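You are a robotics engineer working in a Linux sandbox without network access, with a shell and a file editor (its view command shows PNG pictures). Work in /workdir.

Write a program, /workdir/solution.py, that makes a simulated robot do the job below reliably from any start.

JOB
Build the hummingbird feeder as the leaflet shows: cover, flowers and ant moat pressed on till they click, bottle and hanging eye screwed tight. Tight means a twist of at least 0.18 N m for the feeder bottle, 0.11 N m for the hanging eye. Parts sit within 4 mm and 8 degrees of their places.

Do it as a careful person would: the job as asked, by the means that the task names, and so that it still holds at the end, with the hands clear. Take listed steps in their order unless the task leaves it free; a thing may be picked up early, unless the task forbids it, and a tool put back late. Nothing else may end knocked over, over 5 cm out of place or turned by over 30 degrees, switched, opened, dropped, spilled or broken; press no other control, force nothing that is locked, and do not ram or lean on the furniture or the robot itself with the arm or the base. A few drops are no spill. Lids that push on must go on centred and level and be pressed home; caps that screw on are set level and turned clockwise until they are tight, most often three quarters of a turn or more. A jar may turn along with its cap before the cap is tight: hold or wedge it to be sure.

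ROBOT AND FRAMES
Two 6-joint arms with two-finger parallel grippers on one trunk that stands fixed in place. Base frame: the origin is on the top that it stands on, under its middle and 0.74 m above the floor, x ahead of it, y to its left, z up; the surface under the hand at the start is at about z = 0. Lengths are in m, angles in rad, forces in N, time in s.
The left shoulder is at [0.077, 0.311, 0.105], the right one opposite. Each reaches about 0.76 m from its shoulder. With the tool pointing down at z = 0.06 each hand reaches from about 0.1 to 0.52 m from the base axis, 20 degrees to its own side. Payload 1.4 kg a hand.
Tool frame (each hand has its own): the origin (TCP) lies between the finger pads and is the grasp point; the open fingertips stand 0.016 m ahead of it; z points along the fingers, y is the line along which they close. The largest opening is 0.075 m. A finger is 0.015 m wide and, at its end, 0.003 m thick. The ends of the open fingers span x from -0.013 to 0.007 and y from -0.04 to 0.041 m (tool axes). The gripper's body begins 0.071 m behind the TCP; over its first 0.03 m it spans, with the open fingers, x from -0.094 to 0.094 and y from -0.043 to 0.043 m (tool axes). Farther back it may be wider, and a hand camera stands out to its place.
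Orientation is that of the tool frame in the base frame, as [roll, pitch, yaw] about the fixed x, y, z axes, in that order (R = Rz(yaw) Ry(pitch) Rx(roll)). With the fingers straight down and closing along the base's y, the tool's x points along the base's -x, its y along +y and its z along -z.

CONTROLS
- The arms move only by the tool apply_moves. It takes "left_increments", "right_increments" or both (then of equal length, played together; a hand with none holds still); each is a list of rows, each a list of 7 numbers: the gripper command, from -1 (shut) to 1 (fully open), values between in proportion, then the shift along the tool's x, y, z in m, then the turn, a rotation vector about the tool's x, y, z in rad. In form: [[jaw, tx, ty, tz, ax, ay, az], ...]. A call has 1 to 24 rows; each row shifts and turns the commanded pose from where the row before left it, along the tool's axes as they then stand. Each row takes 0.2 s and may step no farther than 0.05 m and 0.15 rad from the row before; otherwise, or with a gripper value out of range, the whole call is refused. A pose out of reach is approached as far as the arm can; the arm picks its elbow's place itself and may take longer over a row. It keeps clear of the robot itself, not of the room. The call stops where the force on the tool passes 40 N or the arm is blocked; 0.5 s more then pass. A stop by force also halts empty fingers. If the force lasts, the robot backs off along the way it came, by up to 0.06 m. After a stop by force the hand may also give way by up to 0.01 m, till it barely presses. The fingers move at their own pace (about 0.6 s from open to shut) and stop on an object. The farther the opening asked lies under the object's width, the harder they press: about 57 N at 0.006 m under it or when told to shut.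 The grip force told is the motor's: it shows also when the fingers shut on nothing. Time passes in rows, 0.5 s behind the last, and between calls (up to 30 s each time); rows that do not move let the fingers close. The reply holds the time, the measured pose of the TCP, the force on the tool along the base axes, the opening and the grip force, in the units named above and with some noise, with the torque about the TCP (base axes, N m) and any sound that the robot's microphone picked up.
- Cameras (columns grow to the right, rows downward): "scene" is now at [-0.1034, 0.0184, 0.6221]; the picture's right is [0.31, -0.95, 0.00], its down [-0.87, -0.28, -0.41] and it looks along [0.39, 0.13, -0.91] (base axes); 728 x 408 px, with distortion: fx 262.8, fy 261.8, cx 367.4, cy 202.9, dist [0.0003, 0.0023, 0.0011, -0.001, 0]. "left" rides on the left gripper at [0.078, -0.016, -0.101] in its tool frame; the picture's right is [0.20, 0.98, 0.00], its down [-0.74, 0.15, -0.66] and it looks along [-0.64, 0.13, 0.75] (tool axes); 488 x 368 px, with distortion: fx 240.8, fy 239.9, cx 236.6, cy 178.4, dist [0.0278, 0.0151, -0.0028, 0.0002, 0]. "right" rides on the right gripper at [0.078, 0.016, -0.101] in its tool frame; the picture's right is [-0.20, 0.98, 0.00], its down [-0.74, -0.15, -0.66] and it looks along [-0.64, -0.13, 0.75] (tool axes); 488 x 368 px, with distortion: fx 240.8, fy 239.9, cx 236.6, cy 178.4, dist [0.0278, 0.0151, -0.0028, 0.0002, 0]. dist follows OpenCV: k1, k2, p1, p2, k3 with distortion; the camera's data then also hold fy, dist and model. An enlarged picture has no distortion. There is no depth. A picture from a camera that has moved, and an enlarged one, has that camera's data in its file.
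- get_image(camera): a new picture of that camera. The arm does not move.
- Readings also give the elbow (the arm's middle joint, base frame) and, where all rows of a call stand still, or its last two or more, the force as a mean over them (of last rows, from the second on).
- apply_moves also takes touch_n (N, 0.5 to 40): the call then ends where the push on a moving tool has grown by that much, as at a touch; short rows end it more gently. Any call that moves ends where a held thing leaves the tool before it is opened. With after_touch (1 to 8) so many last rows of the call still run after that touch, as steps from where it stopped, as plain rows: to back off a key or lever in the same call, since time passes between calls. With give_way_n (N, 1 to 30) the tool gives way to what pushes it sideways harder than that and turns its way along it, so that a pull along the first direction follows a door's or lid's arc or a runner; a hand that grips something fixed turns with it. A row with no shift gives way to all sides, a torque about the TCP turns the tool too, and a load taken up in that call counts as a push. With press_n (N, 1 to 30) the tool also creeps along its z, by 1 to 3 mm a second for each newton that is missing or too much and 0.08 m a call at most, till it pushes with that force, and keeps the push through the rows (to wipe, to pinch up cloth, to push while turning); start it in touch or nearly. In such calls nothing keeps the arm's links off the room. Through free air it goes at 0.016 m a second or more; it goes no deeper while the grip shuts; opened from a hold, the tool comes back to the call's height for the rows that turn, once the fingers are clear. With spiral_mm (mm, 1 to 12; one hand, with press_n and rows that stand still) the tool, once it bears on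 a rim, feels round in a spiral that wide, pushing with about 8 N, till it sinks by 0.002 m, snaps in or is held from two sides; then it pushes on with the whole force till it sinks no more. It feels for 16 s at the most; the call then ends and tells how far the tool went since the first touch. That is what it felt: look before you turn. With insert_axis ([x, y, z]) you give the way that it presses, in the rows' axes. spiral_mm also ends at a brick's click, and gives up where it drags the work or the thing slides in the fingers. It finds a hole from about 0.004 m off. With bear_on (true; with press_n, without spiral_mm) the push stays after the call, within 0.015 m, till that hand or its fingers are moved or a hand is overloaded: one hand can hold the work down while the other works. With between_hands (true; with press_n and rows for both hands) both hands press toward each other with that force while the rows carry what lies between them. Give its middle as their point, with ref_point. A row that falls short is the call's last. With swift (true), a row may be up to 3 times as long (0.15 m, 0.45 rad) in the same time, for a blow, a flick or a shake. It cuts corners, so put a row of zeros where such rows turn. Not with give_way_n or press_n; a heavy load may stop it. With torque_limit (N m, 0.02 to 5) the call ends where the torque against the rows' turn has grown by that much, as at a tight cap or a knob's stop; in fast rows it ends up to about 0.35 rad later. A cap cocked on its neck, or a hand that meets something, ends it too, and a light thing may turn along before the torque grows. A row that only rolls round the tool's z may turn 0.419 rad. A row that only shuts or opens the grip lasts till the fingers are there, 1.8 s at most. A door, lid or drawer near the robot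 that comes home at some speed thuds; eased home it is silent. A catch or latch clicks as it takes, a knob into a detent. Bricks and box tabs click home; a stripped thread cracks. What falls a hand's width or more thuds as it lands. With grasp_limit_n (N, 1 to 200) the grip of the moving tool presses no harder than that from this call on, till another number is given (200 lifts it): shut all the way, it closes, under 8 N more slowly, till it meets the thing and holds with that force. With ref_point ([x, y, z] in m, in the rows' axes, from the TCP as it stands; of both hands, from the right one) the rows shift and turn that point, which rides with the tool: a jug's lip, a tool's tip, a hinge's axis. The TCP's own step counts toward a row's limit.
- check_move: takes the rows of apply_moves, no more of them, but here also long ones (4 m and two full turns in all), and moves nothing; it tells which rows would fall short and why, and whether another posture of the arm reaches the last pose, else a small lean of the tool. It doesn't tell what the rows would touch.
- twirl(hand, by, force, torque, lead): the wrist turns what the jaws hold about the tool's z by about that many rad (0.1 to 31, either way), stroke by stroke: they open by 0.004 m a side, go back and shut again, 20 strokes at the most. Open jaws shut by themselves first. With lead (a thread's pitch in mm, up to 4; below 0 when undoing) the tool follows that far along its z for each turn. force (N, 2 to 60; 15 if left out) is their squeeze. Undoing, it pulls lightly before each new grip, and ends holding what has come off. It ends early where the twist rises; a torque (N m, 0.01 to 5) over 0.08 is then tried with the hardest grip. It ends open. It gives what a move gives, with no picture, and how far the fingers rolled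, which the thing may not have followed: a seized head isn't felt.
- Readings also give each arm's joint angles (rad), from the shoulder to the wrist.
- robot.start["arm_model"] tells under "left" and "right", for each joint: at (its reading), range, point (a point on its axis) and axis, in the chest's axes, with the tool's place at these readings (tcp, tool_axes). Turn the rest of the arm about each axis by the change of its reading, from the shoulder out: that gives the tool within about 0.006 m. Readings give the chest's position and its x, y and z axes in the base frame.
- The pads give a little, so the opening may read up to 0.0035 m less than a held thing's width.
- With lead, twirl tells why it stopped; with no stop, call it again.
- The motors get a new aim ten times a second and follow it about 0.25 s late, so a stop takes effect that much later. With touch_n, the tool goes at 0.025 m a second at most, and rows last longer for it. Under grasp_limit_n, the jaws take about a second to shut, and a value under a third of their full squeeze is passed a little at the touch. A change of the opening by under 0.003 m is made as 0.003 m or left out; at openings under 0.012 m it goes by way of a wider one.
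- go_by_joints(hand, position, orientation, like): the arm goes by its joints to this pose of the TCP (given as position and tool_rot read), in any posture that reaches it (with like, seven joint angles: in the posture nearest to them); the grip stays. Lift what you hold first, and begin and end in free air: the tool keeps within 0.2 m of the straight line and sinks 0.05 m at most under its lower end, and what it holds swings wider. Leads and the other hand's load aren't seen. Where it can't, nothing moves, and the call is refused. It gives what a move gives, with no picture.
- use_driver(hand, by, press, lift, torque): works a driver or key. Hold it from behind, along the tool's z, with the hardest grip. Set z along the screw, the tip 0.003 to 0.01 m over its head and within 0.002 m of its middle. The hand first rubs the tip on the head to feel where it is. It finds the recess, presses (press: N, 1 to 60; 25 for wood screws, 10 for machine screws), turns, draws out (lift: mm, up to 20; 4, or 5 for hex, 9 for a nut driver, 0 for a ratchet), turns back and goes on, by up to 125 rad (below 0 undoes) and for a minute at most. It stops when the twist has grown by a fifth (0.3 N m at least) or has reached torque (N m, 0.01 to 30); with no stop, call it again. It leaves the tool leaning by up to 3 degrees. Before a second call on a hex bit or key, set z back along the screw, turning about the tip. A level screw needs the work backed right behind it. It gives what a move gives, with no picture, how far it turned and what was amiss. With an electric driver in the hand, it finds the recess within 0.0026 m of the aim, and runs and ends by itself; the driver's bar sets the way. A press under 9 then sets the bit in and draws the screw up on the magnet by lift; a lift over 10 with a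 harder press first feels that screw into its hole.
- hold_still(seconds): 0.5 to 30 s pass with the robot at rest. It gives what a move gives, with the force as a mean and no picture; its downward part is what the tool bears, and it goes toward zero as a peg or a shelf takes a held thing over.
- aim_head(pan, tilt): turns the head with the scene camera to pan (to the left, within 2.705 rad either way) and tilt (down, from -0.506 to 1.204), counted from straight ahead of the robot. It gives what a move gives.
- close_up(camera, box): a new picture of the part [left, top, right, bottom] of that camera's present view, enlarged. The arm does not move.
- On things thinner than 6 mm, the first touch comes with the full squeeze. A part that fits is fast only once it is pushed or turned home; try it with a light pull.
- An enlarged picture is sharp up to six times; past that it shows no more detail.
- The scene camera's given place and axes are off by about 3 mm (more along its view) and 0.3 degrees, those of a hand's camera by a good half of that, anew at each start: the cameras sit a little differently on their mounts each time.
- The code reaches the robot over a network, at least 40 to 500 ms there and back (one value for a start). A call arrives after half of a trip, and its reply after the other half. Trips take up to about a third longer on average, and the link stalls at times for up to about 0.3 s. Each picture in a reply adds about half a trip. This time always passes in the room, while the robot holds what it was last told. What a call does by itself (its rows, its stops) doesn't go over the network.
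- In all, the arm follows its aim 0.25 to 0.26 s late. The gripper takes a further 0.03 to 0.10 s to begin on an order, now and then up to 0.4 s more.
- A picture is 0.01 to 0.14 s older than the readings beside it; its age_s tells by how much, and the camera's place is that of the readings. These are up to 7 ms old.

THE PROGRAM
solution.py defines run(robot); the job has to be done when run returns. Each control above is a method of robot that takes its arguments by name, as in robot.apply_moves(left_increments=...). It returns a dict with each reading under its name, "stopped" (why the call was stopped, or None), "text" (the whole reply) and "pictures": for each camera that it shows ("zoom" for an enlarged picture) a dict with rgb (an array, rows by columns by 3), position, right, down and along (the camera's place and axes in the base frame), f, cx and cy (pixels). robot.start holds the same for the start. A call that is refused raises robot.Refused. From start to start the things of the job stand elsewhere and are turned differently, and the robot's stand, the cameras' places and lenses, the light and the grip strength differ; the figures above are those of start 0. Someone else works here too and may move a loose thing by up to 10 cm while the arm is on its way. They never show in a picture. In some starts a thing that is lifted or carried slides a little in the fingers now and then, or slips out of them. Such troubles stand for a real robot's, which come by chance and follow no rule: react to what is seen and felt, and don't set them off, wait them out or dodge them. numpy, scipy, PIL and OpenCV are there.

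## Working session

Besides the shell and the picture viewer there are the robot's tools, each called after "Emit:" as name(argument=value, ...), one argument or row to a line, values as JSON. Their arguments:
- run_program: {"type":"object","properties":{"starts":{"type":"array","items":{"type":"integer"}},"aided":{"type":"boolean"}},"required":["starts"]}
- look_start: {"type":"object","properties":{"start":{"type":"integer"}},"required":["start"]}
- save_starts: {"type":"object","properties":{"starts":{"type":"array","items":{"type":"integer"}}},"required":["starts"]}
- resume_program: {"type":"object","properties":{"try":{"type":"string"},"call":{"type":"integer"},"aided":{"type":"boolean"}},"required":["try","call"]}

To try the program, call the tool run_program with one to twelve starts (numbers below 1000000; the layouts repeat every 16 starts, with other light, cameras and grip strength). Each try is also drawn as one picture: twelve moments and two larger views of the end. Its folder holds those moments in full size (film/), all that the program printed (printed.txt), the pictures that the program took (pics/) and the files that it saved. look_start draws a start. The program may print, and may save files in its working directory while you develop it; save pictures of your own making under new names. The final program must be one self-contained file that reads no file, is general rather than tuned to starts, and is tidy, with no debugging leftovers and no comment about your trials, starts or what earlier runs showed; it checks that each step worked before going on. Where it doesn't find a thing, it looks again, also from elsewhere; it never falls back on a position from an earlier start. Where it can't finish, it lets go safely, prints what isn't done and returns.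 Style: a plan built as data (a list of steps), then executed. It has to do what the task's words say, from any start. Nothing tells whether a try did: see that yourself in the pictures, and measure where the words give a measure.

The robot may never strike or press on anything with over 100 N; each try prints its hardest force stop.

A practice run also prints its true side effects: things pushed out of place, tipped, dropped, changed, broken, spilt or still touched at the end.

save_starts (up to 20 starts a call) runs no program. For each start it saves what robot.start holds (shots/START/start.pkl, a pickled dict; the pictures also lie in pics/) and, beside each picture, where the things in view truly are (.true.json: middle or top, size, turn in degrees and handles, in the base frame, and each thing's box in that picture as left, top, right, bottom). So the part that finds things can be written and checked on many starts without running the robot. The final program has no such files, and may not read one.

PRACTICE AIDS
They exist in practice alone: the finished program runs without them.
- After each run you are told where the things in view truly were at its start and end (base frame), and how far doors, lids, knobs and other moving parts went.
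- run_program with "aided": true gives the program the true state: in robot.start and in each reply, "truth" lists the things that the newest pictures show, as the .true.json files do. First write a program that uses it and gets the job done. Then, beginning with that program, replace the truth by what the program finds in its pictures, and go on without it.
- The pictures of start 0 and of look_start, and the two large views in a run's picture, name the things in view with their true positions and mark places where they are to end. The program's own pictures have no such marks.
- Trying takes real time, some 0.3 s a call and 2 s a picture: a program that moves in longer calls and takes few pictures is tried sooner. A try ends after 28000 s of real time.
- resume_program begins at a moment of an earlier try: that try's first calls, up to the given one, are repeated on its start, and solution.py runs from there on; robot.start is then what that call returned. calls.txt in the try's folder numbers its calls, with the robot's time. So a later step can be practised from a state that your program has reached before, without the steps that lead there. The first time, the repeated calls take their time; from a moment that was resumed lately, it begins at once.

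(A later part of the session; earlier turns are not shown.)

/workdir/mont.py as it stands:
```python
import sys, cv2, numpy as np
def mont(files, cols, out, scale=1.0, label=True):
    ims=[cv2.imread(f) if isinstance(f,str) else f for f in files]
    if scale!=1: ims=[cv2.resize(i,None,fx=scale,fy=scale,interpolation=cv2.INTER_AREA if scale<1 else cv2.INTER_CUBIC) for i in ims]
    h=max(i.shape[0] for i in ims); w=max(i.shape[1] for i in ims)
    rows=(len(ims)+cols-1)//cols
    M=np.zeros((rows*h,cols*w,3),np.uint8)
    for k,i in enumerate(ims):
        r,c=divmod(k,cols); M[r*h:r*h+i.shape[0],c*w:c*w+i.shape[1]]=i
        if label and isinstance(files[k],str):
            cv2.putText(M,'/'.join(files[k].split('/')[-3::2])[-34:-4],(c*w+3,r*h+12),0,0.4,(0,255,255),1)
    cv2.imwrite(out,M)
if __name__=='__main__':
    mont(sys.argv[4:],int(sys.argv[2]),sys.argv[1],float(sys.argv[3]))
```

```bash
cd /workdir && mkdir -p dev && cat > dev/kin0.py <<'EOF'
import numpy as np
from scipy.spatial.transform import Rotation as Ro
def rot(v): return Ro.from_rotvec(v).as_matrix()
def pose(R,p):
    T=np.eye(4);T[:3,:3]=R;T[:3,3]=p;return T
class Kin:
    def __init__(s,start,side):
        m=start['arm_model'][side]; use=[0,1,3,4,5,6]; c=np.array(start['chest position'])
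        s.q0=np.array(m['at'])[use]; s.pt=np.array(m['point'])[use]+c
        a=np.array(m['axis'])[use]; s.ax=a/np.linalg.norm(a,axis=1)[:,None]
        s.rng=np.array(m['range'])[use]
        s.T0=pose(Ro.from_matrix(np.array(m['tool_axes']).T).as_matrix(),np.array(m['tcp'])+c)
    def fk(s,q,jac=False):
        T=np.eye(4);A=[];P=[]
        for i in range(6):
            A.append(T[:3,:3]@s.ax[i]);P.append(T[:3,:3]@s.pt[i]+T[:3,3])
            R=rot(s.ax[i]*(q[i]-s.q0[i]));T=T@pose(R,s.pt[i]-R@s.pt[i])
        T=T@s.T0
        if not jac: return T
        A=np.array(A);P=np.array(P)
        return T,np.vstack([np.cross(A,T[:3,3]-P).T,A.T])
    def ik(s,T,q):
        q=np.array(q,float)
        for i in range(50):
            F,J=s.fk(q,True)
            e=np.r_[T[:3,3]-F[:3,3],Ro.from_matrix(T[:3,:3]@F[:3,:3].T).as_rotvec()]
            d=np.linalg.solve(J.T@J+1e-7*np.eye(6),J.T@e); q+=d*min(1,0.3/max(1e-9,abs(d).max()))
            if abs(e).max()<1e-8:break
        return q
def rd(r,side): return pose(Ro.from_euler('xyz',r[side+'_tool_rot']).as_matrix(),r[side+'_position'])
def rq(r,side): return np.array(r[side+'_joint angles'])[[0,1,3,4,5,6]]
EOF
cat > tmp/a.py <<'EOF'
import sys;sys.path.insert(0,'/workdir/dev')
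from kin0 import *
import pickle
np.set_printoptions(precision=1,suppress=True,linewidth=200)
L=pickle.load(open('runs/004_start0/log.pkl','rb'))
K=Kin(L[0][2],'right')
C=rd(L[0][2],'right')
for i,(tag,rows,r,t) in enumerate(L):
    for w in rows: C=C@pose(rot(w[4:]),w[1:4])
    M=rd(r,'right');q=K.ik(M,rq(r,'right'));qc=K.ik(C,q)
    if i<50 or i%3==0: print(tag,f'{t:.2f}',C[:3,3]*1e3,(M[:3,3]-C[:3,3])*1e3,'q',q*1e3,'lag',(qc-q)*1e3,r['right_ft_force'])
EOF
python3 tmp/a.py
```

```text
start 0.00 [ 399.1 -293.5  121.1] [0. 0. 0.] q [  11.6  454.  1284.  1421.4 1559.9   19.3] lag [-0. -0.  0.  0.  0. -0.] [-0.1, 0.4, 1.0]
zero 0.43 [ 399.1 -293.5  121.1] [0.  0.3 0. ] q [  12.4  454.1 1284.  1421.4 1559.9   20.1] lag [-0.8 -0.   0.   0.   0.  -0.8] [-0.5, -0.6, 0.3]
zero 0.39 [ 399.1 -293.5  121.1] [0.  0.3 0. ] q [  12.4  454.1 1284.  1421.4 1559.9   20.1] lag [-0.8 -0.   0.   0.   0.  -0.8] [0.7, 0.2, -0.8]
zero 0.39 [ 399.1 -293.5  121.1] [0.  0.3 0. ] q [  12.4  454.1 1284.  1421.4 1559.9   20.1] lag [-0.8 -0.   0.   0.   0.  -0.8] [0.6, 0.3, -0.6]
big 0.84 [ 299.5 -242.7  123.4] [ 1.1 -3.  -1.6] q [ 181.6  105.1 1735.8 1342.9 1555.8  173. ] lag [  8.9 -26.7  17.5 -17.3   1.1  25.3] [3.0, 0.8, 1.5]
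zero 0.43 [ 299.5 -242.7  123.4] [ 2.4 -2.3 -2.7] q [ 181.5  105.5 1738.6 1334.4 1555.3  182.1] lag [  9.  -27.1  14.7  -8.8   1.6  16.1] [4.2, 0.6, 0.9]
zero 0.40 [ 299.5 -242.7  123.4] [ 2.5 -2.3 -2.8] q [ 181.5  105.9 1738.6 1334.  1555.3  182.1] lag [  9.1 -27.5  14.7  -8.5   1.6  16.2] [3.9, 0.0, 1.6]
ax0 0.65 [ 298.  -242.7  123.5] [ 2.5 -2.2 -2.6] q [ 182.2  100.2 1743.7 1334.5 1555.2  185.8] lag [  9.3 -27.4  15.5  -9.3   1.7  13.5] [4.6, -1.4, 0.8]
ax0 0.42 [ 296.5 -242.7  123.5] [ 1.6 -2.7 -3.1] q [ 182.5   92.  1754.9 1332.7 1556.   186.1] lag [ 10.1 -24.8  10.2  -7.8   0.9  14.2] [3.8, -1.1, 1.4]
ax0 0.42 [ 295.  -242.7  123.5] [ 2.2 -2.4 -2.5] q [ 183.6   87.7 1757.  1333.7 1555.1  187.2] lag [ 10.  -26.1  13.9  -9.1   1.7  14.1] [4.1, 0.0, 1.4]
ax0 0.43 [ 293.5 -242.7  123.5] [ 1.4 -2.7 -2.8] q [ 183.9   79.9 1766.9 1332.6 1554.9  187.5] lag [ 10.8 -23.8   9.8  -8.2   1.9  14.9] [3.9, 0.1, 1.2]
ax0 0.43 [ 292.  -242.7  123.6] [ 2.3 -2.7 -2.2] q [ 184.6   74.9 1768.9 1332.6 1555.4  188.2] lag [ 11.1 -24.4  13.6  -8.5   1.4  15.2] [3.6, -0.1, 2.1]
ax0 0.43 [ 290.5 -242.7  123.6] [ 2.5 -2.6 -1.5] q [ 186.    68.2 1772.9 1333.3 1555.8  189.6] lag [ 10.8 -23.3  15.4  -9.4   1.   14.9] [3.5, -0.4, 2.0]
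ax0 0.41 [ 289.  -242.7  123.6] [ 2.3 -2.7 -1.7] q [ 186.5   63.6 1779.  1333.8 1555.4  190.1] lag [ 11.4 -24.3  15.  -10.    1.4  15.5] [4.0, 0.0, 1.4]
ax0 0.65 [ 287.5 -242.7  123.6] [ 1.7 -2.9 -2. ] q [ 187.1   56.6 1787.9 1332.9 1555.2  190.7] lag [ 11.9 -22.8  11.8  -9.2   1.6  16. ] [3.3, 0.2, 2.0]
ax0 0.41 [ 286.  -242.6  123.7] [ 2.1 -2.8 -2.1] q [ 188.5   52.6 1792.  1332.7 1555.1  192.1] lag [ 11.6 -24.4  13.2  -9.1   1.6  15.7] [4.3, -1.0, 1.5]
ax0 0.42 [ 284.5 -242.6  123.7] [ 1.9 -2.8 -1.8] q [ 189.6   46.3 1797.5 1333.5 1555.1  193.3] lag [ 11.6 -23.6  13.3 -10.    1.6  15.7] [3.3, -0.1, 1.6]
ax0 0.43 [ 286.  -242.6  123.7] [ 0.2 -2.1 -1.8] q [ 192.6   46.1 1797.7 1333.5 1555.   194.2] lag [  7.5 -17.9   7.6  -9.9   1.7  13.6] [3.6, -0.9, 0.6]
ax0 0.42 [ 287.5 -242.7  123.6] [-1.3 -2.1 -1.8] q [ 191.9   46.  1798.3 1333.  1555.   195.5] lag [  7.1 -12.2   1.4  -9.4   1.8  11.2] [2.5, -0.5, 0.4]
ax0 0.41 [ 289.  -242.7  123.6] [-2.8 -2.2 -1.9] q [ 191.5   45.9 1798.7 1332.7 1555.   195.1] lag [ 6.4 -6.5 -4.8 -8.8  1.8 10.5] [1.9, -0.4, 0.1]
ax0 0.41 [ 290.5 -242.7  123.6] [-4.3 -2.2 -1.9] q [ 191.5   45.9 1798.7 1332.7 1555.   195.1] lag [  5.3  -1.  -10.5  -8.7   1.8   9.4] [-0.4, -1.1, -1.8]
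ax0 0.64 [ 292.  -242.7  123.6] [-5.8 -2.4 -2. ] q [ 192.    46.1 1798.9 1332.7 1557.   195.6] lag [  3.7   4.4 -16.4  -8.5  -0.2   7.9] [-2.0, 0.1, -0.8]
ax0 0.46 [ 293.5 -242.7  123.5] [-6.6 -2.4 -1.5] q [ 190.6   46.6 1796.4 1332.3 1555.4  194.2] lag [  4.1   9.5 -19.7  -8.    1.4   8.2] [-2.0, -1.1, -1.4]
ax0 0.46 [ 295.  -242.7  123.5] [-7.1 -2.1 -0.9] q [ 191.5   46.  1793.7 1330.8 1556.4  195.2] lag [  2.1  15.7 -22.7  -6.2   0.5   6.2] [-3.9, -1.3, -1.6]
ax0 0.40 [ 296.5 -242.7  123.5] [-6.4 -1.9  0.1] q [ 189.9   51.2 1783.6 1332.3 1555.   193.6] lag [  2.7  16.1 -18.6  -7.4   1.8   6.7] [-4.4, -0.7, -1.5]
ax0 0.41 [ 298.  -242.7  123.5] [-6.9 -1.7 -0.2] q [ 189.9   55.  1780.7 1331.3 1555.   193.6] lag [  1.6  17.8 -21.5  -6.1   1.8   5.6] [-2.9, -0.3, -2.3]
ax0 0.41 [ 299.5 -242.7  123.4] [-6.2 -1.4 -0.1] q [ 189.5   63.4 1771.8 1331.9 1555.   193.2] lag [  1.   14.9 -18.5  -6.3   1.8   5. ] [-3.0, -1.4, -2.5]
ax0 0.41 [ 301.  -242.8  123.4] [-6.3 -1.2 -0. ] q [ 189.2   66.9 1767.3 1330.9 1555.4  192.9] lag [  0.4  17.  -20.   -5.    1.5   4.4] [-4.1, -1.0, -1.7]
ax0 0.63 [ 302.5 -242.8  123.4] [-7.1 -1.4  0. ] q [ 187.7   69.3 1764.7 1331.1 1555.4  193.4] lag [  0.8  20.3 -23.4  -4.8   1.5   2.9] [-3.5, -0.2, -2.2]
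ax0 0.42 [ 304.  -242.8  123.3] [-6.3 -1.4 -0. ] q [ 186.1   77.9 1755.9 1331.4 1555.4  192.8] lag [  1.5  17.3 -20.6  -4.6   1.5   2.5] [-3.5, -0.3, -2.4]
ax0 0.41 [ 305.5 -242.8  123.3] [-6.3 -1.3 -0.2] q [ 185.4   83.5 1750.6 1331.1 1555.5  192.1] lag [  1.1  17.2 -21.3  -3.8   1.5   2.1] [-4.2, -0.1, -2.1]
ax0 0.47 [ 307.  -242.8  123.3] [-5.3 -0.8 -0.1] q [ 185.8   91.4 1741.2 1330.6 1555.8  192.5] lag [ -0.2  14.9 -18.   -2.8   1.1   0.8] [-3.0, -0.7, -2.6]
ax0 0.42 [ 308.5 -242.8  123.3] [-5.5 -0.9 -0.1] q [ 184.7   95.3 1736.7 1330.2 1556.   191.4] lag [ -0.1  16.7 -19.7  -1.9   0.9   0.9] [-4.7, 0.0, -2.5]
ax0 0.44 [ 310.  -242.8  123.2] [-5.5 -0.8 -0. ] q [ 184.1  101.  1730.5 1330.8 1556.1  190.8] lag [ -0.4  16.6 -19.6  -1.9   0.9   0.6] [-3.5, -0.1, -1.5]
ax0 0.44 [ 311.5 -242.8  123.2] [-5.9 -0.4 -1. ] q [ 184.7  106.3 1728.7 1328.2 1555.9  191.4] lag [ -1.9  16.8 -24.    1.3   1.2  -0.9] [-3.6, 0.0, -2.0]
ax0 0.65 [ 313.  -242.8  123.2] [-5.4 -0.3 -0.6] q [ 183.9  113.  1719.5 1329.8 1556.1  190.6] lag [ -2.1  15.8 -21.1   0.4   1.   -1. ] [-4.0, -0.5, -2.1]
ax0 0.40 [ 314.5 -242.9  123.2] [-6.3 -0.  -0.5] q [ 184.2  113.5 1718.1 1328.6 1556.4  191.9] lag [ -3.3  20.9 -26.    2.2   0.6  -3.3] [-3.5, -0.8, -2.0]
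ax0 0.41 [ 313.  -242.8  123.2] [-4.5  0.  -0.4] q [ 184.4  114.7 1716.4 1329.2 1556.4  192.1] lag [ -2.6  14.1 -18.    1.    0.6  -2.5] [-3.0, -0.5, -1.4]
ax0 0.45 [ 311.5 -242.8  123.2] [-3.   0.1 -0.3] q [ 184.7  114.7 1716.  1329.6 1556.4  192.4] lag [ -1.9   8.4 -11.3  -0.1   0.6  -1.9] [-2.1, 0.4, -0.2]
ax0 0.45 [ 310.  -242.8  123.2] [-1.5  0.2 -0.1] q [ 185.   114.8 1715.1 1330.4 1556.4  192.7] lag [-1.3  2.8 -4.3 -1.5  0.6 -1.3] [-0.1, 0.8, -0.3]
ax0 0.44 [ 308.5 -242.8  123.3] [-0.   0.1 -0.2] q [ 184.7  114.7 1715.2 1330.4 1556.4  192.4] lag [-0.1 -2.8  1.8 -2.   0.6 -0. ] [-0.7, 0.5, -0.2]
ax0 0.43 [ 307.  -242.8  123.3] [1.6 0.5 0. ] q [ 186.4  115.5 1713.5 1331.3 1556.4  191.1] lag [-0.8 -9.1  9.6 -3.5  0.5  2.2] [0.9, -0.1, 0.8]
ax0 0.65 [ 305.5 -242.8  123.3] [ 3.   0.5 -0. ] q [ 186.5  115.1 1714.  1331.2 1556.4  191.2] lag [  0.1 -14.4  15.3  -3.9   0.5   3.1] [3.3, 0.5, 1.6]
ax0 0.44 [ 304.  -242.8  123.3] [ 3.2  0.3 -0.8] q [ 185.8  114.6 1718.7 1331.9 1555.4  192.5] lag [  1.8 -19.4  16.6  -5.1   1.5   2.8] [3.4, 0.4, 1.4]
ax0 0.47 [ 302.5 -242.8  123.4] [ 2.7  0.6 -2.2] q [ 188.5  114.1 1725.8 1332.5 1556.   194.1] lag [  0.  -24.5  15.6  -6.2   0.9   2.1] [3.9, 0.4, 1.4]
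ax0 0.45 [ 301.  -242.8  123.4] [ 3.3  0.1 -2.7] q [ 187.2  112.2 1730.3 1331.9 1555.7  192.8] lag [  2.3 -28.3  17.1  -5.9   1.2   4.4] [4.4, 0.4, 1.5]
ax0 0.42 [ 299.5 -242.7  123.4] [ 2.3  0.1 -2.5] q [ 189.4  103.  1739.7 1331.6 1555.7  193.1] lag [  1.1 -24.6  13.6  -6.1   1.2   5.2] [3.2, 0.7, 0.9]
ax1 0.42 [ 299.5 -241.2  123.4] [ 2.2 -1.1 -2.4] q [ 190.5  102.9 1739.5 1332.  1555.6  194.1] lag [  5.1 -23.4  12.5  -6.4   1.2   9.2] [3.9, 0.4, 1.7]
ax1 0.41 [ 299.5 -239.7  123.5] [ 2.2 -2.4 -2.5] q [ 191.2  103.  1739.3 1332.  1555.6  194.8] lag [  9.4 -22.4  11.4  -6.3   1.1  13.5] [4.0, 0.0, 1.1]
ax1 0.65 [ 299.5 -238.2  123.5] [ 1.9 -2.3 -2.8] q [ 197.   103.2 1740.4 1330.8 1555.5  198.6] lag [  8.6 -21.3   9.   -4.9   1.2  14.7] [3.3, -0.1, 1.4]
ax1 0.42 [ 299.6 -235.2  123.5] [ 1.5 -2.7 -2.7] q [ 205.3  104.8 1738.4 1332.  1554.9  208.9] lag [ 10.3 -20.5   8.2  -5.9   1.6  14.4] [3.0, -0.5, 0.4]
ax1 0.45 [ 299.6 -230.7  123.6] [ 0.1 -2.5 -2.6] q [ 222.1  103.4 1739.2 1332.4 1554.4  223.7] lag [  8.4 -15.3   3.1  -6.    1.8  14.5] [1.2, -0.4, 0.5]
ax1 0.40 [ 299.6 -229.2  123.6] [-0.3 -1.9 -2.8] q [ 229.3  103.7 1739.6 1331.5 1554.2  230.9] lag [  6.2 -14.2   1.1  -5.    2.   12.3] [2.7, -0.8, 0.0]
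ax1 0.41 [ 299.6 -233.7  123.5] [ 0.1  0.9 -2.6] q [ 223.   104.5 1738.5 1333.  1555.   229.6] lag [ -2.4 -19.    6.7  -6.9   1.4  -1.3] [2.8, 0.7, -0.2]
ax1 0.65 [ 299.5 -238.2  123.5] [ 0.6  3.  -2.6] q [ 214.2  103.9 1739.1 1333.2 1556.   227.8] lag [ -8.6 -22.1  10.3  -7.4   0.6 -14.5] [2.2, 2.1, 1.2]
ax1 0.49 [ 299.5 -242.7  123.4] [ 1.5  3.3 -2.5] q [ 200.   102.3 1740.5 1331.7 1557.   213.6] lag [ -9.5 -23.9  12.7  -6.1  -0.1 -15.4] [3.6, 1.8, 0.5]
ax1 0.42 [ 299.5 -247.2  123.4] [ 1.6  3.6 -2.2] q [ 185.1   97.5 1744.3 1330.6 1555.9  198.8] lag [ -9.8 -22.2  12.6  -5.3   1.2 -15.7] [4.1, 1.9, 1.8]
ax1 0.39 [ 299.4 -251.7  123.3] [ 2.   3.5 -2.1] q [ 169.6   95.6 1746.4 1330.6 1556.4  183.3] lag [ -9.5 -23.3  13.9  -5.5   1.  -15.5] [4.0, 0.9, 1.2]
ax1 0.47 [ 299.4 -256.2  123.3] [ 2.   3.7 -1.7] q [ 155.4   93.  1747.6 1332.2 1556.8  168.1] lag [-10.6 -23.3  15.7  -7.3   0.8 -15.6] [4.1, 2.0, 2.0]
ax1 0.44 [ 299.4 -254.7  123.3] [ 0.9  0.7 -2.4] q [ 150.6   91.7 1752.6 1332.5 1556.3  163.2] lag [ -0.7 -21.2   9.7  -7.5   1.2  -5.6] [2.6, 1.0, 1.4]
ax1 0.41 [ 299.4 -250.2  123.4] [ 0.4 -2.4 -2.6] q [ 156.2   90.8 1754.  1332.  1556.3  164.8] lag [  9.  -17.5   5.1  -6.8   1.    8.1] [1.8, -1.2, -0.6]
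ax1 0.71 [ 299.5 -245.7  123.4] [-0.3 -2.3 -2.4] q [ 173.3   90.7 1753.1 1331.8 1556.1  174.9] lag [  7.2 -14.4   2.6  -6.4   1.   13.2] [2.3, 0.1, -0.1]
ax2 0.42 [ 299.5 -242.7  121.9] [-0.3 -2.9 -1.3] q [ 181.    92.2 1753.  1330.2 1555.8  184.6] lag [  9.6 -13.8   6.2 -10.6   1.1  13.7] [2.2, -0.3, 1.4]
ax2 0.43 [ 299.4 -242.7  117.4] [ 0.5 -2.8  0.2] q [ 181.5   91.8 1764.6 1315.2 1556.5  184.1] lag [  9.4 -13.   12.1 -13.4   0.4  14.4] [3.7, -0.4, 1.4]
ax2 0.40 [ 299.3 -242.6  112.9] [-0.  -2.5  0.9] q [ 183.1   91.5 1780.2 1300.8 1556.3  185.7] lag [  8.  -12.1  13.6 -16.9   0.6  13. ] [2.9, 0.3, 1.0]
ax2 0.46 [ 299.2 -242.6  108.4] [ 0.5 -2.5  0.9] q [ 182.9   93.3 1795.9 1282.4 1556.5  185.6] lag [  8.3 -12.9  14.8 -16.2   0.4  13.4] [3.5, -0.4, 2.1]
ax2 0.39 [ 299.3 -242.6  112.9] [ 0.1 -2.3 -3.4] q [ 183.6   92.2 1796.3 1283.  1556.4  187.3] lag [  7.4 -12.8  -2.5   1.    0.5  11.5] [1.7, -0.4, -1.1]
ax2 0.39 [ 299.4 -242.7  117.4] [-0.8 -2.4 -7.5] q [ 183.1   91.7 1795.9 1286.9 1555.9  186.8] lag [  7.7 -12.9 -19.2  14.9   1.   11.8] [-0.3, -1.1, -1.3]
ax2 0.68 [ 299.5 -242.7  121.9] [ 0.1 -2.1 -7.7] q [ 183.7   92.7 1777.3 1302.5 1556.2  187.4] lag [  6.9 -14.2 -18.1  17.1   0.7  11. ] [-0.1, -1.4, -2.1]
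ax2 0.41 [ 299.6 -242.8  126.4] [-0.1 -2.2 -8.4] q [ 183.1   91.4 1763.6 1317.5 1556.2  186.8] lag [  7.3 -13.  -22.2  20.    0.6  11.4] [-0.3, -0.5, -3.1]
ax2 0.41 [ 299.6 -242.8  130.9] [-0.2 -2.2 -8.4] q [ 183.1   91.4 1746.  1336.1 1556.1  186.7] lag [  7.1 -12.7 -22.8  19.2   0.8  11.2] [0.1, 0.0, -2.5]
ax2 0.44 [ 299.7 -242.9  135.4] [-0.9 -2.2 -8.7] q [ 182.8   91.4 1729.9 1355.1 1555.5  186.4] lag [  7.2 -12.2 -25.1  18.1   1.4  11.3] [-0.8, -1.1, -2.1]
ax2 0.43 [ 299.8 -242.9  136.9] [ 0.6 -1.9 -6.1] q [ 183.3   93.1 1710.7 1367.6 1556.4  187. ] lag [  6.6 -13.6 -12.2  11.5   0.5  10.6] [0.5, -0.7, -1.5]
ax2 0.44 [ 299.7 -242.8  132.4] [ 1.2 -1.9 -1.8] q [ 182.5   92.1 1712.1 1364.  1555.   186.2] lag [  7.6 -13.2   5.   -2.8   1.9  11.6] [2.0, -0.2, -0.3]
ax2 0.41 [ 299.6 -242.8  127.9] [ 0.3 -2.2 -0. ] q [ 182.9   92.  1723.7 1356.8 1556.3  186.5] lag [  7.5 -13.6  11.7 -13.4   0.6  11.5] [3.5, 0.3, 1.8]
ax2 0.70 [ 299.5 -242.7  123.4] [ 0.4 -2.1  0.6] q [ 183.7   90.5 1740.4 1339.6 1556.6  187.4] lag [  6.8 -12.2  12.9 -14.1   0.3  10.9] [4.0, -0.3, 1.1]
rz 0.41 [ 299.5 -242.7  123.4] [ 0.9 -1.8  0.5] q [ 181.6   90.9 1740.1 1338.3 1556.3  203.3] lag [  4.5 -13.6  14.3 -12.8   0.6  20.6] [2.9, 0.1, -0.4]
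rz 0.44 [ 299.5 -242.7  123.4] [ 1.  -1.1  0.4] q [ 179.3   92.2 1739.5 1339.2 1555.2  227.9] lag [  2.4 -16.   16.3 -13.8   1.8  21.5] [2.4, -0.4, 1.7]
rz 0.49 [ 299.5 -242.7  123.4] [ 0.4 -0.4 -1.3] q [ 182.3   91.7 1747.1 1333.2 1555.   228. ] lag [  3.8 -14.3   7.4  -7.7   2.   -4.2] [4.0, 0.8, 0.4]
rz 0.45 [ 299.5 -242.7  123.4] [ 0.4 -1.2 -1.3] q [ 182.9   92.1 1746.6 1333.5 1555.6  208.6] lag [  7.6 -13.7   6.7  -7.9   1.3 -10.3] [2.9, -0.4, 1.7]
rz 0.49 [ 299.5 -242.7  123.4] [ 0.3 -2.  -1.3] q [ 183.5   92.  1746.7 1333.5 1554.4  183.1] lag [ 11.5 -12.7   5.6  -7.9   2.4 -10.4] [2.2, 0.2, 0.7]
rz 0.42 [ 299.5 -242.7  123.4] [ 0.1 -2.2 -1.3] q [ 187.7   92.4 1746.3 1333.9 1555.2  158.2] lag [ 11.7 -12.3   5.1  -8.2   1.6 -11.1] [2.9, 0.4, 0.3]
rz 0.43 [ 299.5 -242.7  123.4] [ 0.2 -2.2 -1.3] q [ 187.2   90.8 1747.6 1332.2 1555.4  161.7] lag [  7.8 -11.5   4.6  -6.5   1.4  11. ] [2.2, -0.2, 0.7]
rz 0.45 [ 299.5 -242.7  123.4] [ 0.1 -1.4 -1.2] q [ 186.9   92.1 1746.2 1334.  1554.5  178.4] lag [  3.6 -13.7   7.   -8.4   2.4  19.8] [3.1, 0.7, 1.6]
```

```bash
cd /workdir && cat > tmp/a.py <<'EOF'
import sys;sys.path.insert(0,'/workdir/dev')
from kin0 import *
import pickle
np.set_printoptions(precision=3,suppress=True,linewidth=200)
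L=pickle.load(open('runs/004_start0/log.pkl','rb'))
K=Kin(L[0][2],'right')
C=rd(L[0][2],'right');X=[];Y=[]
for i,(tag,rows,r,t) in enumerate(L):
    for w in rows: C=C@pose(rot(w[4:]),w[1:4])
    M=rd(r,'right');q=K.ik(M,rq(r,'right'));qc=K.ik(C,q)
    J=K.fk(q,True)[1]
    X.append(qc-q);Y.append(J.T@np.r_[r['right_ft_force'],r['right_moment']])
X=np.array(X);Y=np.array(Y)
for j in range(6):
    p=np.polyfit(X[:,j],Y[:,j],1);print(j,p,np.std(Y[:,j]-np.polyval(p,X[:,j])),X[:,j].std())
# reach map for left arm
K=Kin(L[0][2],'left')
print(K.rng)
D=np.diag([-1,1,-1.])
for r in (0.12,0.16,0.2,0.234,0.273,0.34,0.40,0.46,0.5):
    out=[]
    for yaw in (0,0.5,1.0,1.57,2.0):
        zs=[]
        q=np.array([0,0.3,1.7,1.2,1.57,0])
        for z in np.arange(0.0,0.25,0.005):
            T=pose(rot([0,0,yaw])@D,[0.06+r,0.3,z]);q=K.ik(T,q)
            if np.abs(K.fk(q)-T).max()<1e-4 and (q>K.rng[:,0]).all() and (q<K.rng[:,1]).all(): zs.append(z)
        out.append(f'{min(zs):.3f}-{max(zs):.3f}' if zs else '-')
    print(r,out)
EOF
python3 tmp/a.py; python3 -c "import numba" ; python3 -c "import matplotlib; print('mpl')"; which gcc g++
```

```text
0 [-21.544   0.008] 0.13091975420411206 0.0060806836825138865
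1 [13.955  0.162] 0.22154427361073484 0.01165849799987777
2 [-58.032  -0.312] 0.2845220367168612 0.013413926343494543
3 [22.832 -0.255] 0.458950464702554 0.008782083779564723
4 [33.844  0.01 ] 0.13673251182678048 0.0005912195329709059
5 [-5.691  0.014] 0.03674651838838738 0.01044778471146775
[[-2.583  3.019]
 [-1.536  2.059]
 [ 0.035  3.054]
 [-1.536  1.536]
 [ 0.035  3.107]
 [-2.059  2.059]]
0.12 ['0.000-0.155', '0.000-0.155', '0.000-0.150', '0.000-0.140', '0.000-0.125']
0.16 ['0.000-0.170', '0.000-0.170', '0.000-0.165', '0.000-0.155', '0.000-0.150']
0.2 ['0.000-0.175', '0.000-0.175', '0.000-0.175', '0.000-0.170', '0.000-0.165']
0.234 ['0.000-0.175', '0.000-0.175', '0.000-0.175', '0.000-0.175', '0.000-0.175']
0.273 ['0.000-0.175', '0.000-0.175', '0.000-0.175', '0.000-0.175', '0.000-0.175']
0.34 ['0.000-0.150', '0.000-0.155', '0.000-0.160', '0.000-0.165', '0.000-0.170']
0.4 ['0.000-0.110', '0.000-0.115', '0.000-0.125', '0.000-0.140', '0.000-0.150']
0.46 ['0.000-0.030', '0.000-0.040', '0.000-0.060', '0.000-0.090', '0.000-0.110']
0.5 ['-', '-', '-', '0.000-0.035', '0.000-0.065']Traceback (most recent call last):
  File "<string>", line 1, in <module>
    import numba
ModuleNotFoundError: No module named 'numba'
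Traceback (most recent call last):
  File "<string>", line 1, in <module>
    import matplotlib; print('mpl')
    ^^^^^^^^^^^^^^^^^
ModuleNotFoundError: No module named 'matplotlib'
which: no gcc in (/usr/local/sbin:/usr/local/bin:/usr/sbin:/usr/bin:/sbin:/bin)
which: no g++ in (/usr/local/sbin:/usr/local/bin:/usr/sbin:/usr/bin:/sbin:/bin)
```

```bash
cd /workdir && cat > tmp/a.py <<'EOF'
import sys;sys.path.insert(0,'/workdir/dev')
from kin0 import *
import pickle
np.set_printoptions(precision=2,suppress=True,linewidth=200)
L=pickle.load(open('runs/004_start0/log.pkl','rb'))
K=Kin(L[0][2],'right')
C=rd(L[0][2],'right');X=[];Y=[]
for i,(tag,rows,r,t) in enumerate(L):
    for w in rows: C=C@pose(rot(w[4:]),w[1:4])
    M=rd(r,'right');q=K.ik(M,rq(r,'right'));qc=K.ik(C,q)
    J=K.fk(q,True)[1]
    if i>4: X.append(qc-q);Y.append(np.r_[r['right_ft_force'],r['right_moment']])
X=np.array(X)[:,[0,1,2,3,5]];Y=np.array(Y)
A=np.linalg.lstsq(np.c_[X,np.ones(len(X))],Y,rcond=None)[0]
print(A.T);print((Y-np.c_[X,np.ones(len(X))]@A).std(0))
print(J.T@A.T)
print(J)
print(-np.linalg.inv(J.T)@np.diag([80,80,80,10,10,10]))
print(-np.linalg.pinv(J[:3].T)@np.diag([80,80,80,10,10,10]))
EOF
python3 tmp/a.py
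```

```text
[[  32.57 -113.76   76.49  -23.74  -12.11   -0.04]
 [ -72.01  -12.03   19.73   -4.92  -23.54    0.19]
 [  28.34   -4.76   84.9   -23.18  -17.19   -0.12]
 [  -1.44   -0.24    0.38    1.39    0.99    0.  ]
 [   0.73    0.15    0.11   -3.03   -0.27    0.01]
 [  -0.69   -1.69   -1.96   -1.86    3.49   -0.02]]
[0.61 0.49 0.53 0.02 0.02 0.02]
[[-19.77   1.8   -1.52  -1.71  -1.47   0.02]
 [ -5.09  -0.7  -17.77   1.58   3.16   0.03]
 [ -9.3   29.16 -36.44   7.39   7.02   0.03]
 [ -2.02  27.17 -14.49   1.38   2.57   0.  ]
 [ 13.72  -1.31  -2.22  -0.54   2.83  -0.04]
 [ -2.42   1.21   2.83   1.56  -4.56   0.03]]
[[-0.06  0.02 -0.24 -0.23  0.03 -0.  ]
 [ 0.24  0.   -0.05 -0.04 -0.16  0.04]
 [ 0.   -0.23 -0.2   0.05 -0.01  0.  ]
 [ 0.   -0.19 -0.19 -0.19 -0.98 -0.03]
 [ 0.    0.98  0.98  0.98 -0.19  0.01]
 [ 1.    0.    0.    0.    0.03 -1.  ]]
[[  50.58 -298.49  327.17   -3.69   -0.19    6.32]
 [-267.23  -55.2    60.54   -0.12    1.02  -33.39]
 [  -0.      8.27  308.17  -39.55   -0.     -0.  ]
 [  44.02   13.25  -14.81    1.96    9.65    5.8 ]
 [   8.33  -71.67   62.17   -8.66    1.83    1.1 ]
 [ -13.14   -3.49    3.82   -0.18   -0.26    8.35]]
[[  42.76  -71.51  129.02   23.69   -3.27    0.06]
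 [-214.56  -19.7    25.19    5.36   18.18   -4.91]
 [   3.33  217.97  124.25  -14.01    0.71    0.34]]
```

```bash
cd /workdir && cat > dev/rig0.py <<'EOF'
from kin0 import *
import pickle,time,cv2
DOWN=np.diag([-1,1,-1.])
def down(yaw,tilt=0): return rot([0,0,yaw])@DOWN@rot([0,tilt,0])
def rv(R): return Ro.from_matrix(R).as_rotvec()
class Rig:
    def __init__(s,robot):
        s.r=robot; s.last=robot.start; s.log=[]; s.n=0
        s.K={h:Kin(robot.start,h) for h in ('left','right')}
        s.C={h:rd(robot.start,h) for h in s.K}; s.jaw={h:1. for h in s.K}
        s.qc={h:s.K[h].ik(s.C[h],rq(robot.start,h)) for h in s.K}
        s.cam={k:{a:b for a,b in p.items() if a!='rgb'}|{'shape':p['rgb'].shape} for k,p in robot.start['pictures'].items()}
        s.mount={h:np.linalg.inv(s.C[h])@s.campose(s.cam[h]) for h in s.K}
        s.log.append(dict(n=0,name='start',reply={k:v for k,v in robot.start.items() if k!='pictures'}))
    def campose(s,p): return pose(Ro.from_matrix(np.array([p['right'],p['down'],p['along']]).T).as_matrix(),p['position'])
    def call(s,name,tag='',**k):
        t=time.time(); r=getattr(s.r,name)(**k); s.n+=1
        if 'left_position' in r: s.last=r
        s.log.append(dict(n=s.n,name=name,tag=tag,args=k,reply={k:v for k,v in r.items() if k!='pictures'},qc={h:s.qc[h].copy() for h in s.K},q={h:s.q(h) for h in s.K},dt=time.time()-t))
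        return r
    def q(s,h): return s.K[h].ik(rd(s.last,h),rq(s.last,h))
    def rows(s,h,qs):
        out=[]
        for q in qs:
            T=s.K[h].fk(q); D=np.linalg.inv(s.C[h])@T; out.append([s.jaw[h],*map(float,D[:3,3]),*map(float,rv(D[:3,:3]))]); s.C[h]=T; s.qc[h]=np.array(q)
        return out
    def send(s,h,qs,tag='',**k):
        for i in range(0,len(qs),24):
            r=s.call('apply_moves',tag,**{h+'_increments':s.rows(h,qs[i:i+24])},**k)
            if r['stopped']: print('STOP',tag,r['stopped'])
        return r
    def path(s,h,Ts,step=0.04,ang=0.14):
        qs=[];A=s.C[h];q=s.qc[h];K=s.K[h]
        for T in Ts:
            w=rv(T[:3,:3]@A[:3,:3].T);d=T[:3,3]-A[:3,3]
            n=int(max(np.linalg.norm(w)/ang,np.linalg.norm(d)/step))+1
            for i in range(1,n+1):
                q=K.ik(pose(rot(w*i/n)@A[:3,:3],A[:3,3]+d*i/n),q)
                qq=np.clip(q,K.rng[:,0]+0.01,K.rng[:,1]-0.01)
                if abs(qq-q).max()>0: print('clip',np.round(qq-q,3))
                qs.append(qq)
            A=T
        return qs
    def go(s,h,*Ts,tag='',**k): return s.send(h,s.path(h,Ts),tag,**k)
    def zoom(s,cam,p,rad,tag=''):
        c=s.cam[cam]; T=s.campose(c) if cam=='scene' else rd(s.last,cam)@s.mount[cam]
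        x=T[:3,:3].T@(np.array(p)-T[:3,3]); u=c['cx']+c['f']*x[0]/x[2]; v=c['cy']+c['f']*x[1]/x[2]; H,W=c['shape'][:2]
        hh=min(max(c['f']*rad/x[2],H/12),H/2); hw=hh*W/H
        u=np.clip(u,hw,W-hw);v=np.clip(v,hh,H-hh)
        return s.call('close_up',tag,camera=cam,box=[int(round(a)) for a in (u-hw,v-hh,u+hw,v+hh)])
    def save(s): pickle.dump(s.log,open('log.pkl','wb'))
EOF
cat > solution.py <<'EOF'
import sys;sys.path.insert(0,'/workdir/dev')
from rig0 import *
def run(robot):
    g=Rig(robot)
    try: go(g,robot)
    finally: g.save()
def go(g,robot):
    th={}
    for t in robot.start['truth']: th.setdefault(t['name'].split()[-1],[]).append(np.array(t['centre']))
    d=th['dish'][0]
    for k in ('dish','cover'): g.zoom('scene',th[k][0],0.09,k)
    L='left'
    T=g.C[L].copy();T[2,3]=0.14;g.go(L,T)
    g.go(L,pose(down(-0.6),[d[0],d[1],0.14]))
    for k in ('board',): g.zoom('scene',th[k][0]+[0,0,0.03],0.11,k)
    def shot(yaw,tilt,off,z,roll=0):
        R=down(yaw,tilt)@rot([roll,0,0]); p=np.r_[d[:2]+rot([0,0,yaw])[:2,:2]@off,z]
        g.go(L,pose(R,p)); g.zoom(L,d,0.085,'dish')
    for yaw in (-0.6,0.2,1.1,0.2,-0.6,-1.4,-2.3,-1.4,-0.6):
        shot(yaw,0,[0.04,0],0.09)
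    shot(-0.6,0,[0.04,0],0.15); shot(-0.6,0,[-0.04,0],0.15); shot(-0.6,0,[-0.08,0],0.15);shot(-0.6,0,[0.06,0],0.06)
    shot(-0.6,0,[0.04,0.06],0.1);shot(-0.6,0,[0.04,-0.06],0.1)
    shot(-0.6,0.3,[0.06,0],0.08);shot(-0.6,-0.3,[0.0,0],0.09);shot(-0.6,-0.5,[-0.02,0],0.09)
    shot(-0.6,0,[0.04,0],0.09,0.3);shot(-0.6,0,[0.04,0],0.09,-0.3);shot(-0.6,0,[0.04,0],0.09)
    # finger views
    for yaw,jaw in ((-0.6,1),(0.8,1),(-2.0,1),(-2.0,-1),(-1.2,0),(0.2,-1)):
        g.jaw[L]=jaw; p=[0.16,0.05,0.08]
        g.go(L,pose(down(yaw),p)); g.call('hold_still',seconds=1)
        g.zoom('scene',np.array(p)+[0,0,0.04],0.09,'fing'); g.call('close_up','fing',camera=L,box=[0,0,488,368]); g.zoom(L,p,0.025,'tip')
    g.jaw[L]=1
    v=th['valve'][0]
    for yaw,tilt in ((-0.9,0),(-0.9,-0.5)):
        g.go(L,pose(down(yaw,tilt),v+rot([0,0,yaw])@[0.01,0,0.04])); g.zoom(L,v,0.04,'valve')
    g.go(L,pose(down(-0.6),[d[0],d[1],0.14]))
    f=th['port'][3]
    g.go(L,pose(down(0),f+[-0.02,0,0.1]),pose(down(0),f+[0,0,0.04])); g.zoom(L,f,0.025,'flower')
    g.go(L,pose(down(0,-0.6),f+[0,0,0.025])); g.zoom(L,f,0.025,'flower'); g.zoom(L,th['ring'][0],0.03,'ring')
    f=th['ring'][0]
    g.go(L,pose(down(0,-0.6),f+[0,0,0.03])); g.zoom(L,f,0.025,'ring')
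    g.go(L,pose(down(0,0),f+[0.01,0,0.04])); g.zoom(L,f,0.025,'ring'); g.zoom(L,th['eye'][0],0.035,'eye')
    f=th['eye'][0]
    g.go(L,pose(down(0,0),f+[-0.06,-0.05,0.08]),pose(down(0,-0.7),f+[-0.04,-0.01,0.04])); g.zoom(L,f,0.03,'eye'); g.zoom(L,th['bottle'][0],0.07,'bottle')
    f=th['bottle'][0]
    g.go(L,pose(down(0.3,-0.7),f+[-0.07,-0.02,0.08])); g.zoom(L,f,0.07,'bottle')
    g.go(L,pose(down(0.3,-0.7),f+[0,0,0.09])); g.zoom(L,f,0.07,'bottle')
    g.go(L,pose(down(0.3,0),f+[0,0,0.085])); g.zoom(L,f,0.07,'bottle')
    Rr='right'
    for k,rad,z in (('perch',0.035,0.035),('moat',0.04,0.05),('cover',0.08,0.05)):
        f=th[k][-1]
        for yaw,tilt,dx in ((0.5,0,0.03),(0.5,-0.6,0),(-0.8,0,0)):
            g.go(Rr,pose(down(yaw,tilt),f+rot([0,0,yaw])@[dx,0,z+0.03]),pose(down(yaw,tilt),f+rot([0,0,yaw])@[dx,0,z])); g.zoom(Rr,f,rad,k)
EOF
```

```text
(no output)
```

Emit:
run_program(
  starts=[0],
  aided=true,
)

```text
start 0: the program ran to its end; ended at 108 s after 119 calls; force stops 0; side effects: none; picture: runs/005_start0/film.png
truly, at the start (base frame, m): float valve middle [0.293, 0.004, 0.009], turned -90.0 degrees; perch middle [0.4, -0.011, 0.005], turned 173.0 degrees; perch middle [0.342, -0.076, 0.005], turned 175.0 degrees; perch middle [0.416, -0.151, 0.005], turned -162.0 degrees; perch middle [0.321, -0.217, 0.005], turned 159.0 degrees; sealing ring middle [0.371, 0.363, 0.023], turned -96.0 degrees; feeder cover middle [0.187, -0.142, 0.014], turned -113.0 degrees; flower port middle [0.312, 0.512, 0.016], turned -96.0 degrees; flower port middle [0.306, 0.457, 0.016], turned -96.0 degrees; flower port middle [0.3, 0.403, 0.016], turned -96.0 degrees; flower port middle [0.294, 0.348, 0.016], turned -96.0 degrees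; feeder bottle middle [0.384, 0.477, 0.059], turned -96.0 degrees; ant moat middle [0.287, -0.311, 0.017], turned -99.0 degrees; hanging eye middle [0.378, 0.422, 0.026], turned -96.0 degrees; parts board middle [0.349, 0.433, 0.011], turned -96.0 degrees; feeder dish middle [0.288, 0.15, 0.02], turned -90.0 degrees
truly, at the end (base frame, m): float valve middle [0.293, 0.004, 0.009], turned -90.0 degrees; perch middle [0.4, -0.011, 0.005], turned 173.0 degrees; perch middle [0.342, -0.076, 0.005], turned 175.0 degrees; perch middle [0.416, -0.151, 0.005], turned -162.0 degrees; perch middle [0.321, -0.217, 0.005], turned 159.0 degrees; sealing ring middle [0.372, 0.363, 0.023], turned -96.0 degrees; feeder cover middle [0.187, -0.142, 0.014], turned -113.0 degrees; flower port middle [0.312, 0.512, 0.016], turned -96.0 degrees; flower port middle [0.307, 0.458, 0.016], turned -96.0 degrees; flower port middle [0.302, 0.403, 0.016], turned -69.0 degrees; flower port middle [0.295, 0.348, 0.016], turned -96.0 degrees; feeder bottle middle [0.384, 0.477, 0.059], turned -96.0 degrees; ant moat middle [0.287, -0.311, 0.017], turned -99.0 degrees; hanging eye middle [0.378, 0.422, 0.026], turned -96.0 degrees; parts board middle [0.349, 0.433, 0.011], turned -96.0 degrees; feeder dish middle [0.288, 0.15, 0.02], turned -90.0 degrees
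clip [ 0.     0.     0.    -0.076  0.     0.   ]
clip [ 0.     0.     0.    -0.047  0.     0.   ]
```

```bash
cd /workdir && python3 - <<'EOF'
import pickle
from mont import mont
L=pickle.load(open('runs/005_start0/log.pkl','rb'))
z=[(e['n'],e['tag']) for e in L if e['name']=='close_up'];print(z)
print([round(e['dt'],1) for e in L[1:20]])
f=lambda tags:[f'runs/005_start0/pics/{n:03d}_zoom.png' for n,t in z if t in tags]
mont(f(['dish'])[1:13],4,'tmp/a.png',0.75)
mont(f(['fing','tip'])[0::3],2,'tmp/b.png')
mont(f(['fing','tip'])[1:3]+f(['fing','tip'])[10:12]+f(['fing','tip'])[13:15],3,'tmp/c.png')
mont(f(['valve','flower','ring','eye','bottle','perch','moat','cover']),4,'tmp/d.png',0.8)
EOF
```

```text
[(1, 'dish'), (2, 'cover'), (5, 'board'), (7, 'dish'), (9, 'dish'), (11, 'dish'), (13, 'dish'), (15, 'dish'), (17, 'dish'), (19, 'dish'), (21, 'dish'), (23, 'dish'), (25, 'dish'), (27, 'dish'), (29, 'dish'), (31, 'dish'), (33, 'dish'), (35, 'dish'), (37, 'dish'), (39, 'dish'), (41, 'dish'), (43, 'dish'), (45, 'dish'), (47, 'dish'), (50, 'fing'), (51, 'fing'), (52, 'tip'), (55, 'fing'), (56, 'fing'), (57, 'tip'), (60, 'fing'), (61, 'fing'), (62, 'tip'), (65, 'fing'), (66, 'fing'), (67, 'tip'), (70, 'fing'), (71, 'fing'), (72, 'tip'), (75, 'fing'), (76, 'fing'), (77, 'tip'), (79, 'valve'), (81, 'valve'), (84, 'flower'), (86, 'flower'), (87, 'ring'), (89, 'ring'), (91, 'ring'), (92, 'eye'), (94, 'eye'), (95, 'bottle'), (97, 'bottle'), (99, 'bottle'), (101, 'bottle'), (103, 'perch'), (105, 'perch'), (107, 'perch'), (109, 'moat'), (111, 'moat'), (113, 'moat'), (115, 'cover'), (117, 'cover'), (119, 'cover')]
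[0.6, 0.5, 0.5, 1.2, 0.6, 0.6, 0.5, 1.0, 0.7, 1.1, 0.5, 1.1, 0.5, 0.9, 0.6, 1.0, 0.5, 1.0, 0.5][ WARN:0@0.019] global loadsave.cpp:275 findDecoder imread_('runs/005_start0/pics/009_zoom.png'): can't open/read file: check file path/integrity
[ WARN:0@0.019] global loadsave.cpp:275 findDecoder imread_('runs/005_start0/pics/011_zoom.png'): can't open/read file: check file path/integrity
[ WARN:0@0.019] global loadsave.cpp:275 findDecoder imread_('runs/005_start0/pics/013_zoom.png'): can't open/read file: check file path/integrity
[ WARN:0@0.019] global loadsave.cpp:275 findDecoder imread_('runs/005_start0/pics/015_zoom.png'): can't open/read file: check file path/integrity
[ WARN:0@0.034] global loadsave.cpp:275 findDecoder imread_('runs/005_start0/pics/023_zoom.png'): can't open/read file: check file path/integrity
[ WARN:0@0.034] global loadsave.cpp:275 findDecoder imread_('runs/005_start0/pics/025_zoom.png'): can't open/read file: check file path/integrity
[ WARN:0@0.034] global loadsave.cpp:275 findDecoder imread_('runs/005_start0/pics/027_zoom.png'): can't open/read file: check file path/integrity
[ WARN:0@0.034] global loadsave.cpp:275 findDecoder imread_('runs/005_start0/pics/029_zoom.png'): can't open/read file: check file path/integrity
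Traceback (most recent call last):
  File "<stdin>", line 7, in <module>
  File "/workdir/mont.py", line 4, in mont
    if scale!=1: ims=[cv2.resize(i,None,fx=scale,fy=scale,interpolation=cv2.INTER_AREA if scale<1 else cv2.INTER_CUBIC) for i in ims]
                      ~~~~~~~~~~^^^^^^^^^^^^^^^^^^^^^^^^^^^^^^^^^^^^^^^^^^^^^^^^^^^^^^^^^^^^^^^^^^^^^^^^^^^^^^^^^^^^^^^
cv2.error: OpenCV(4.12.0) /io/opencv/modules/imgproc/src/resize.cpp:4208: error: (-215:Assertion failed) !ssize.empty() in function 'resize'
```

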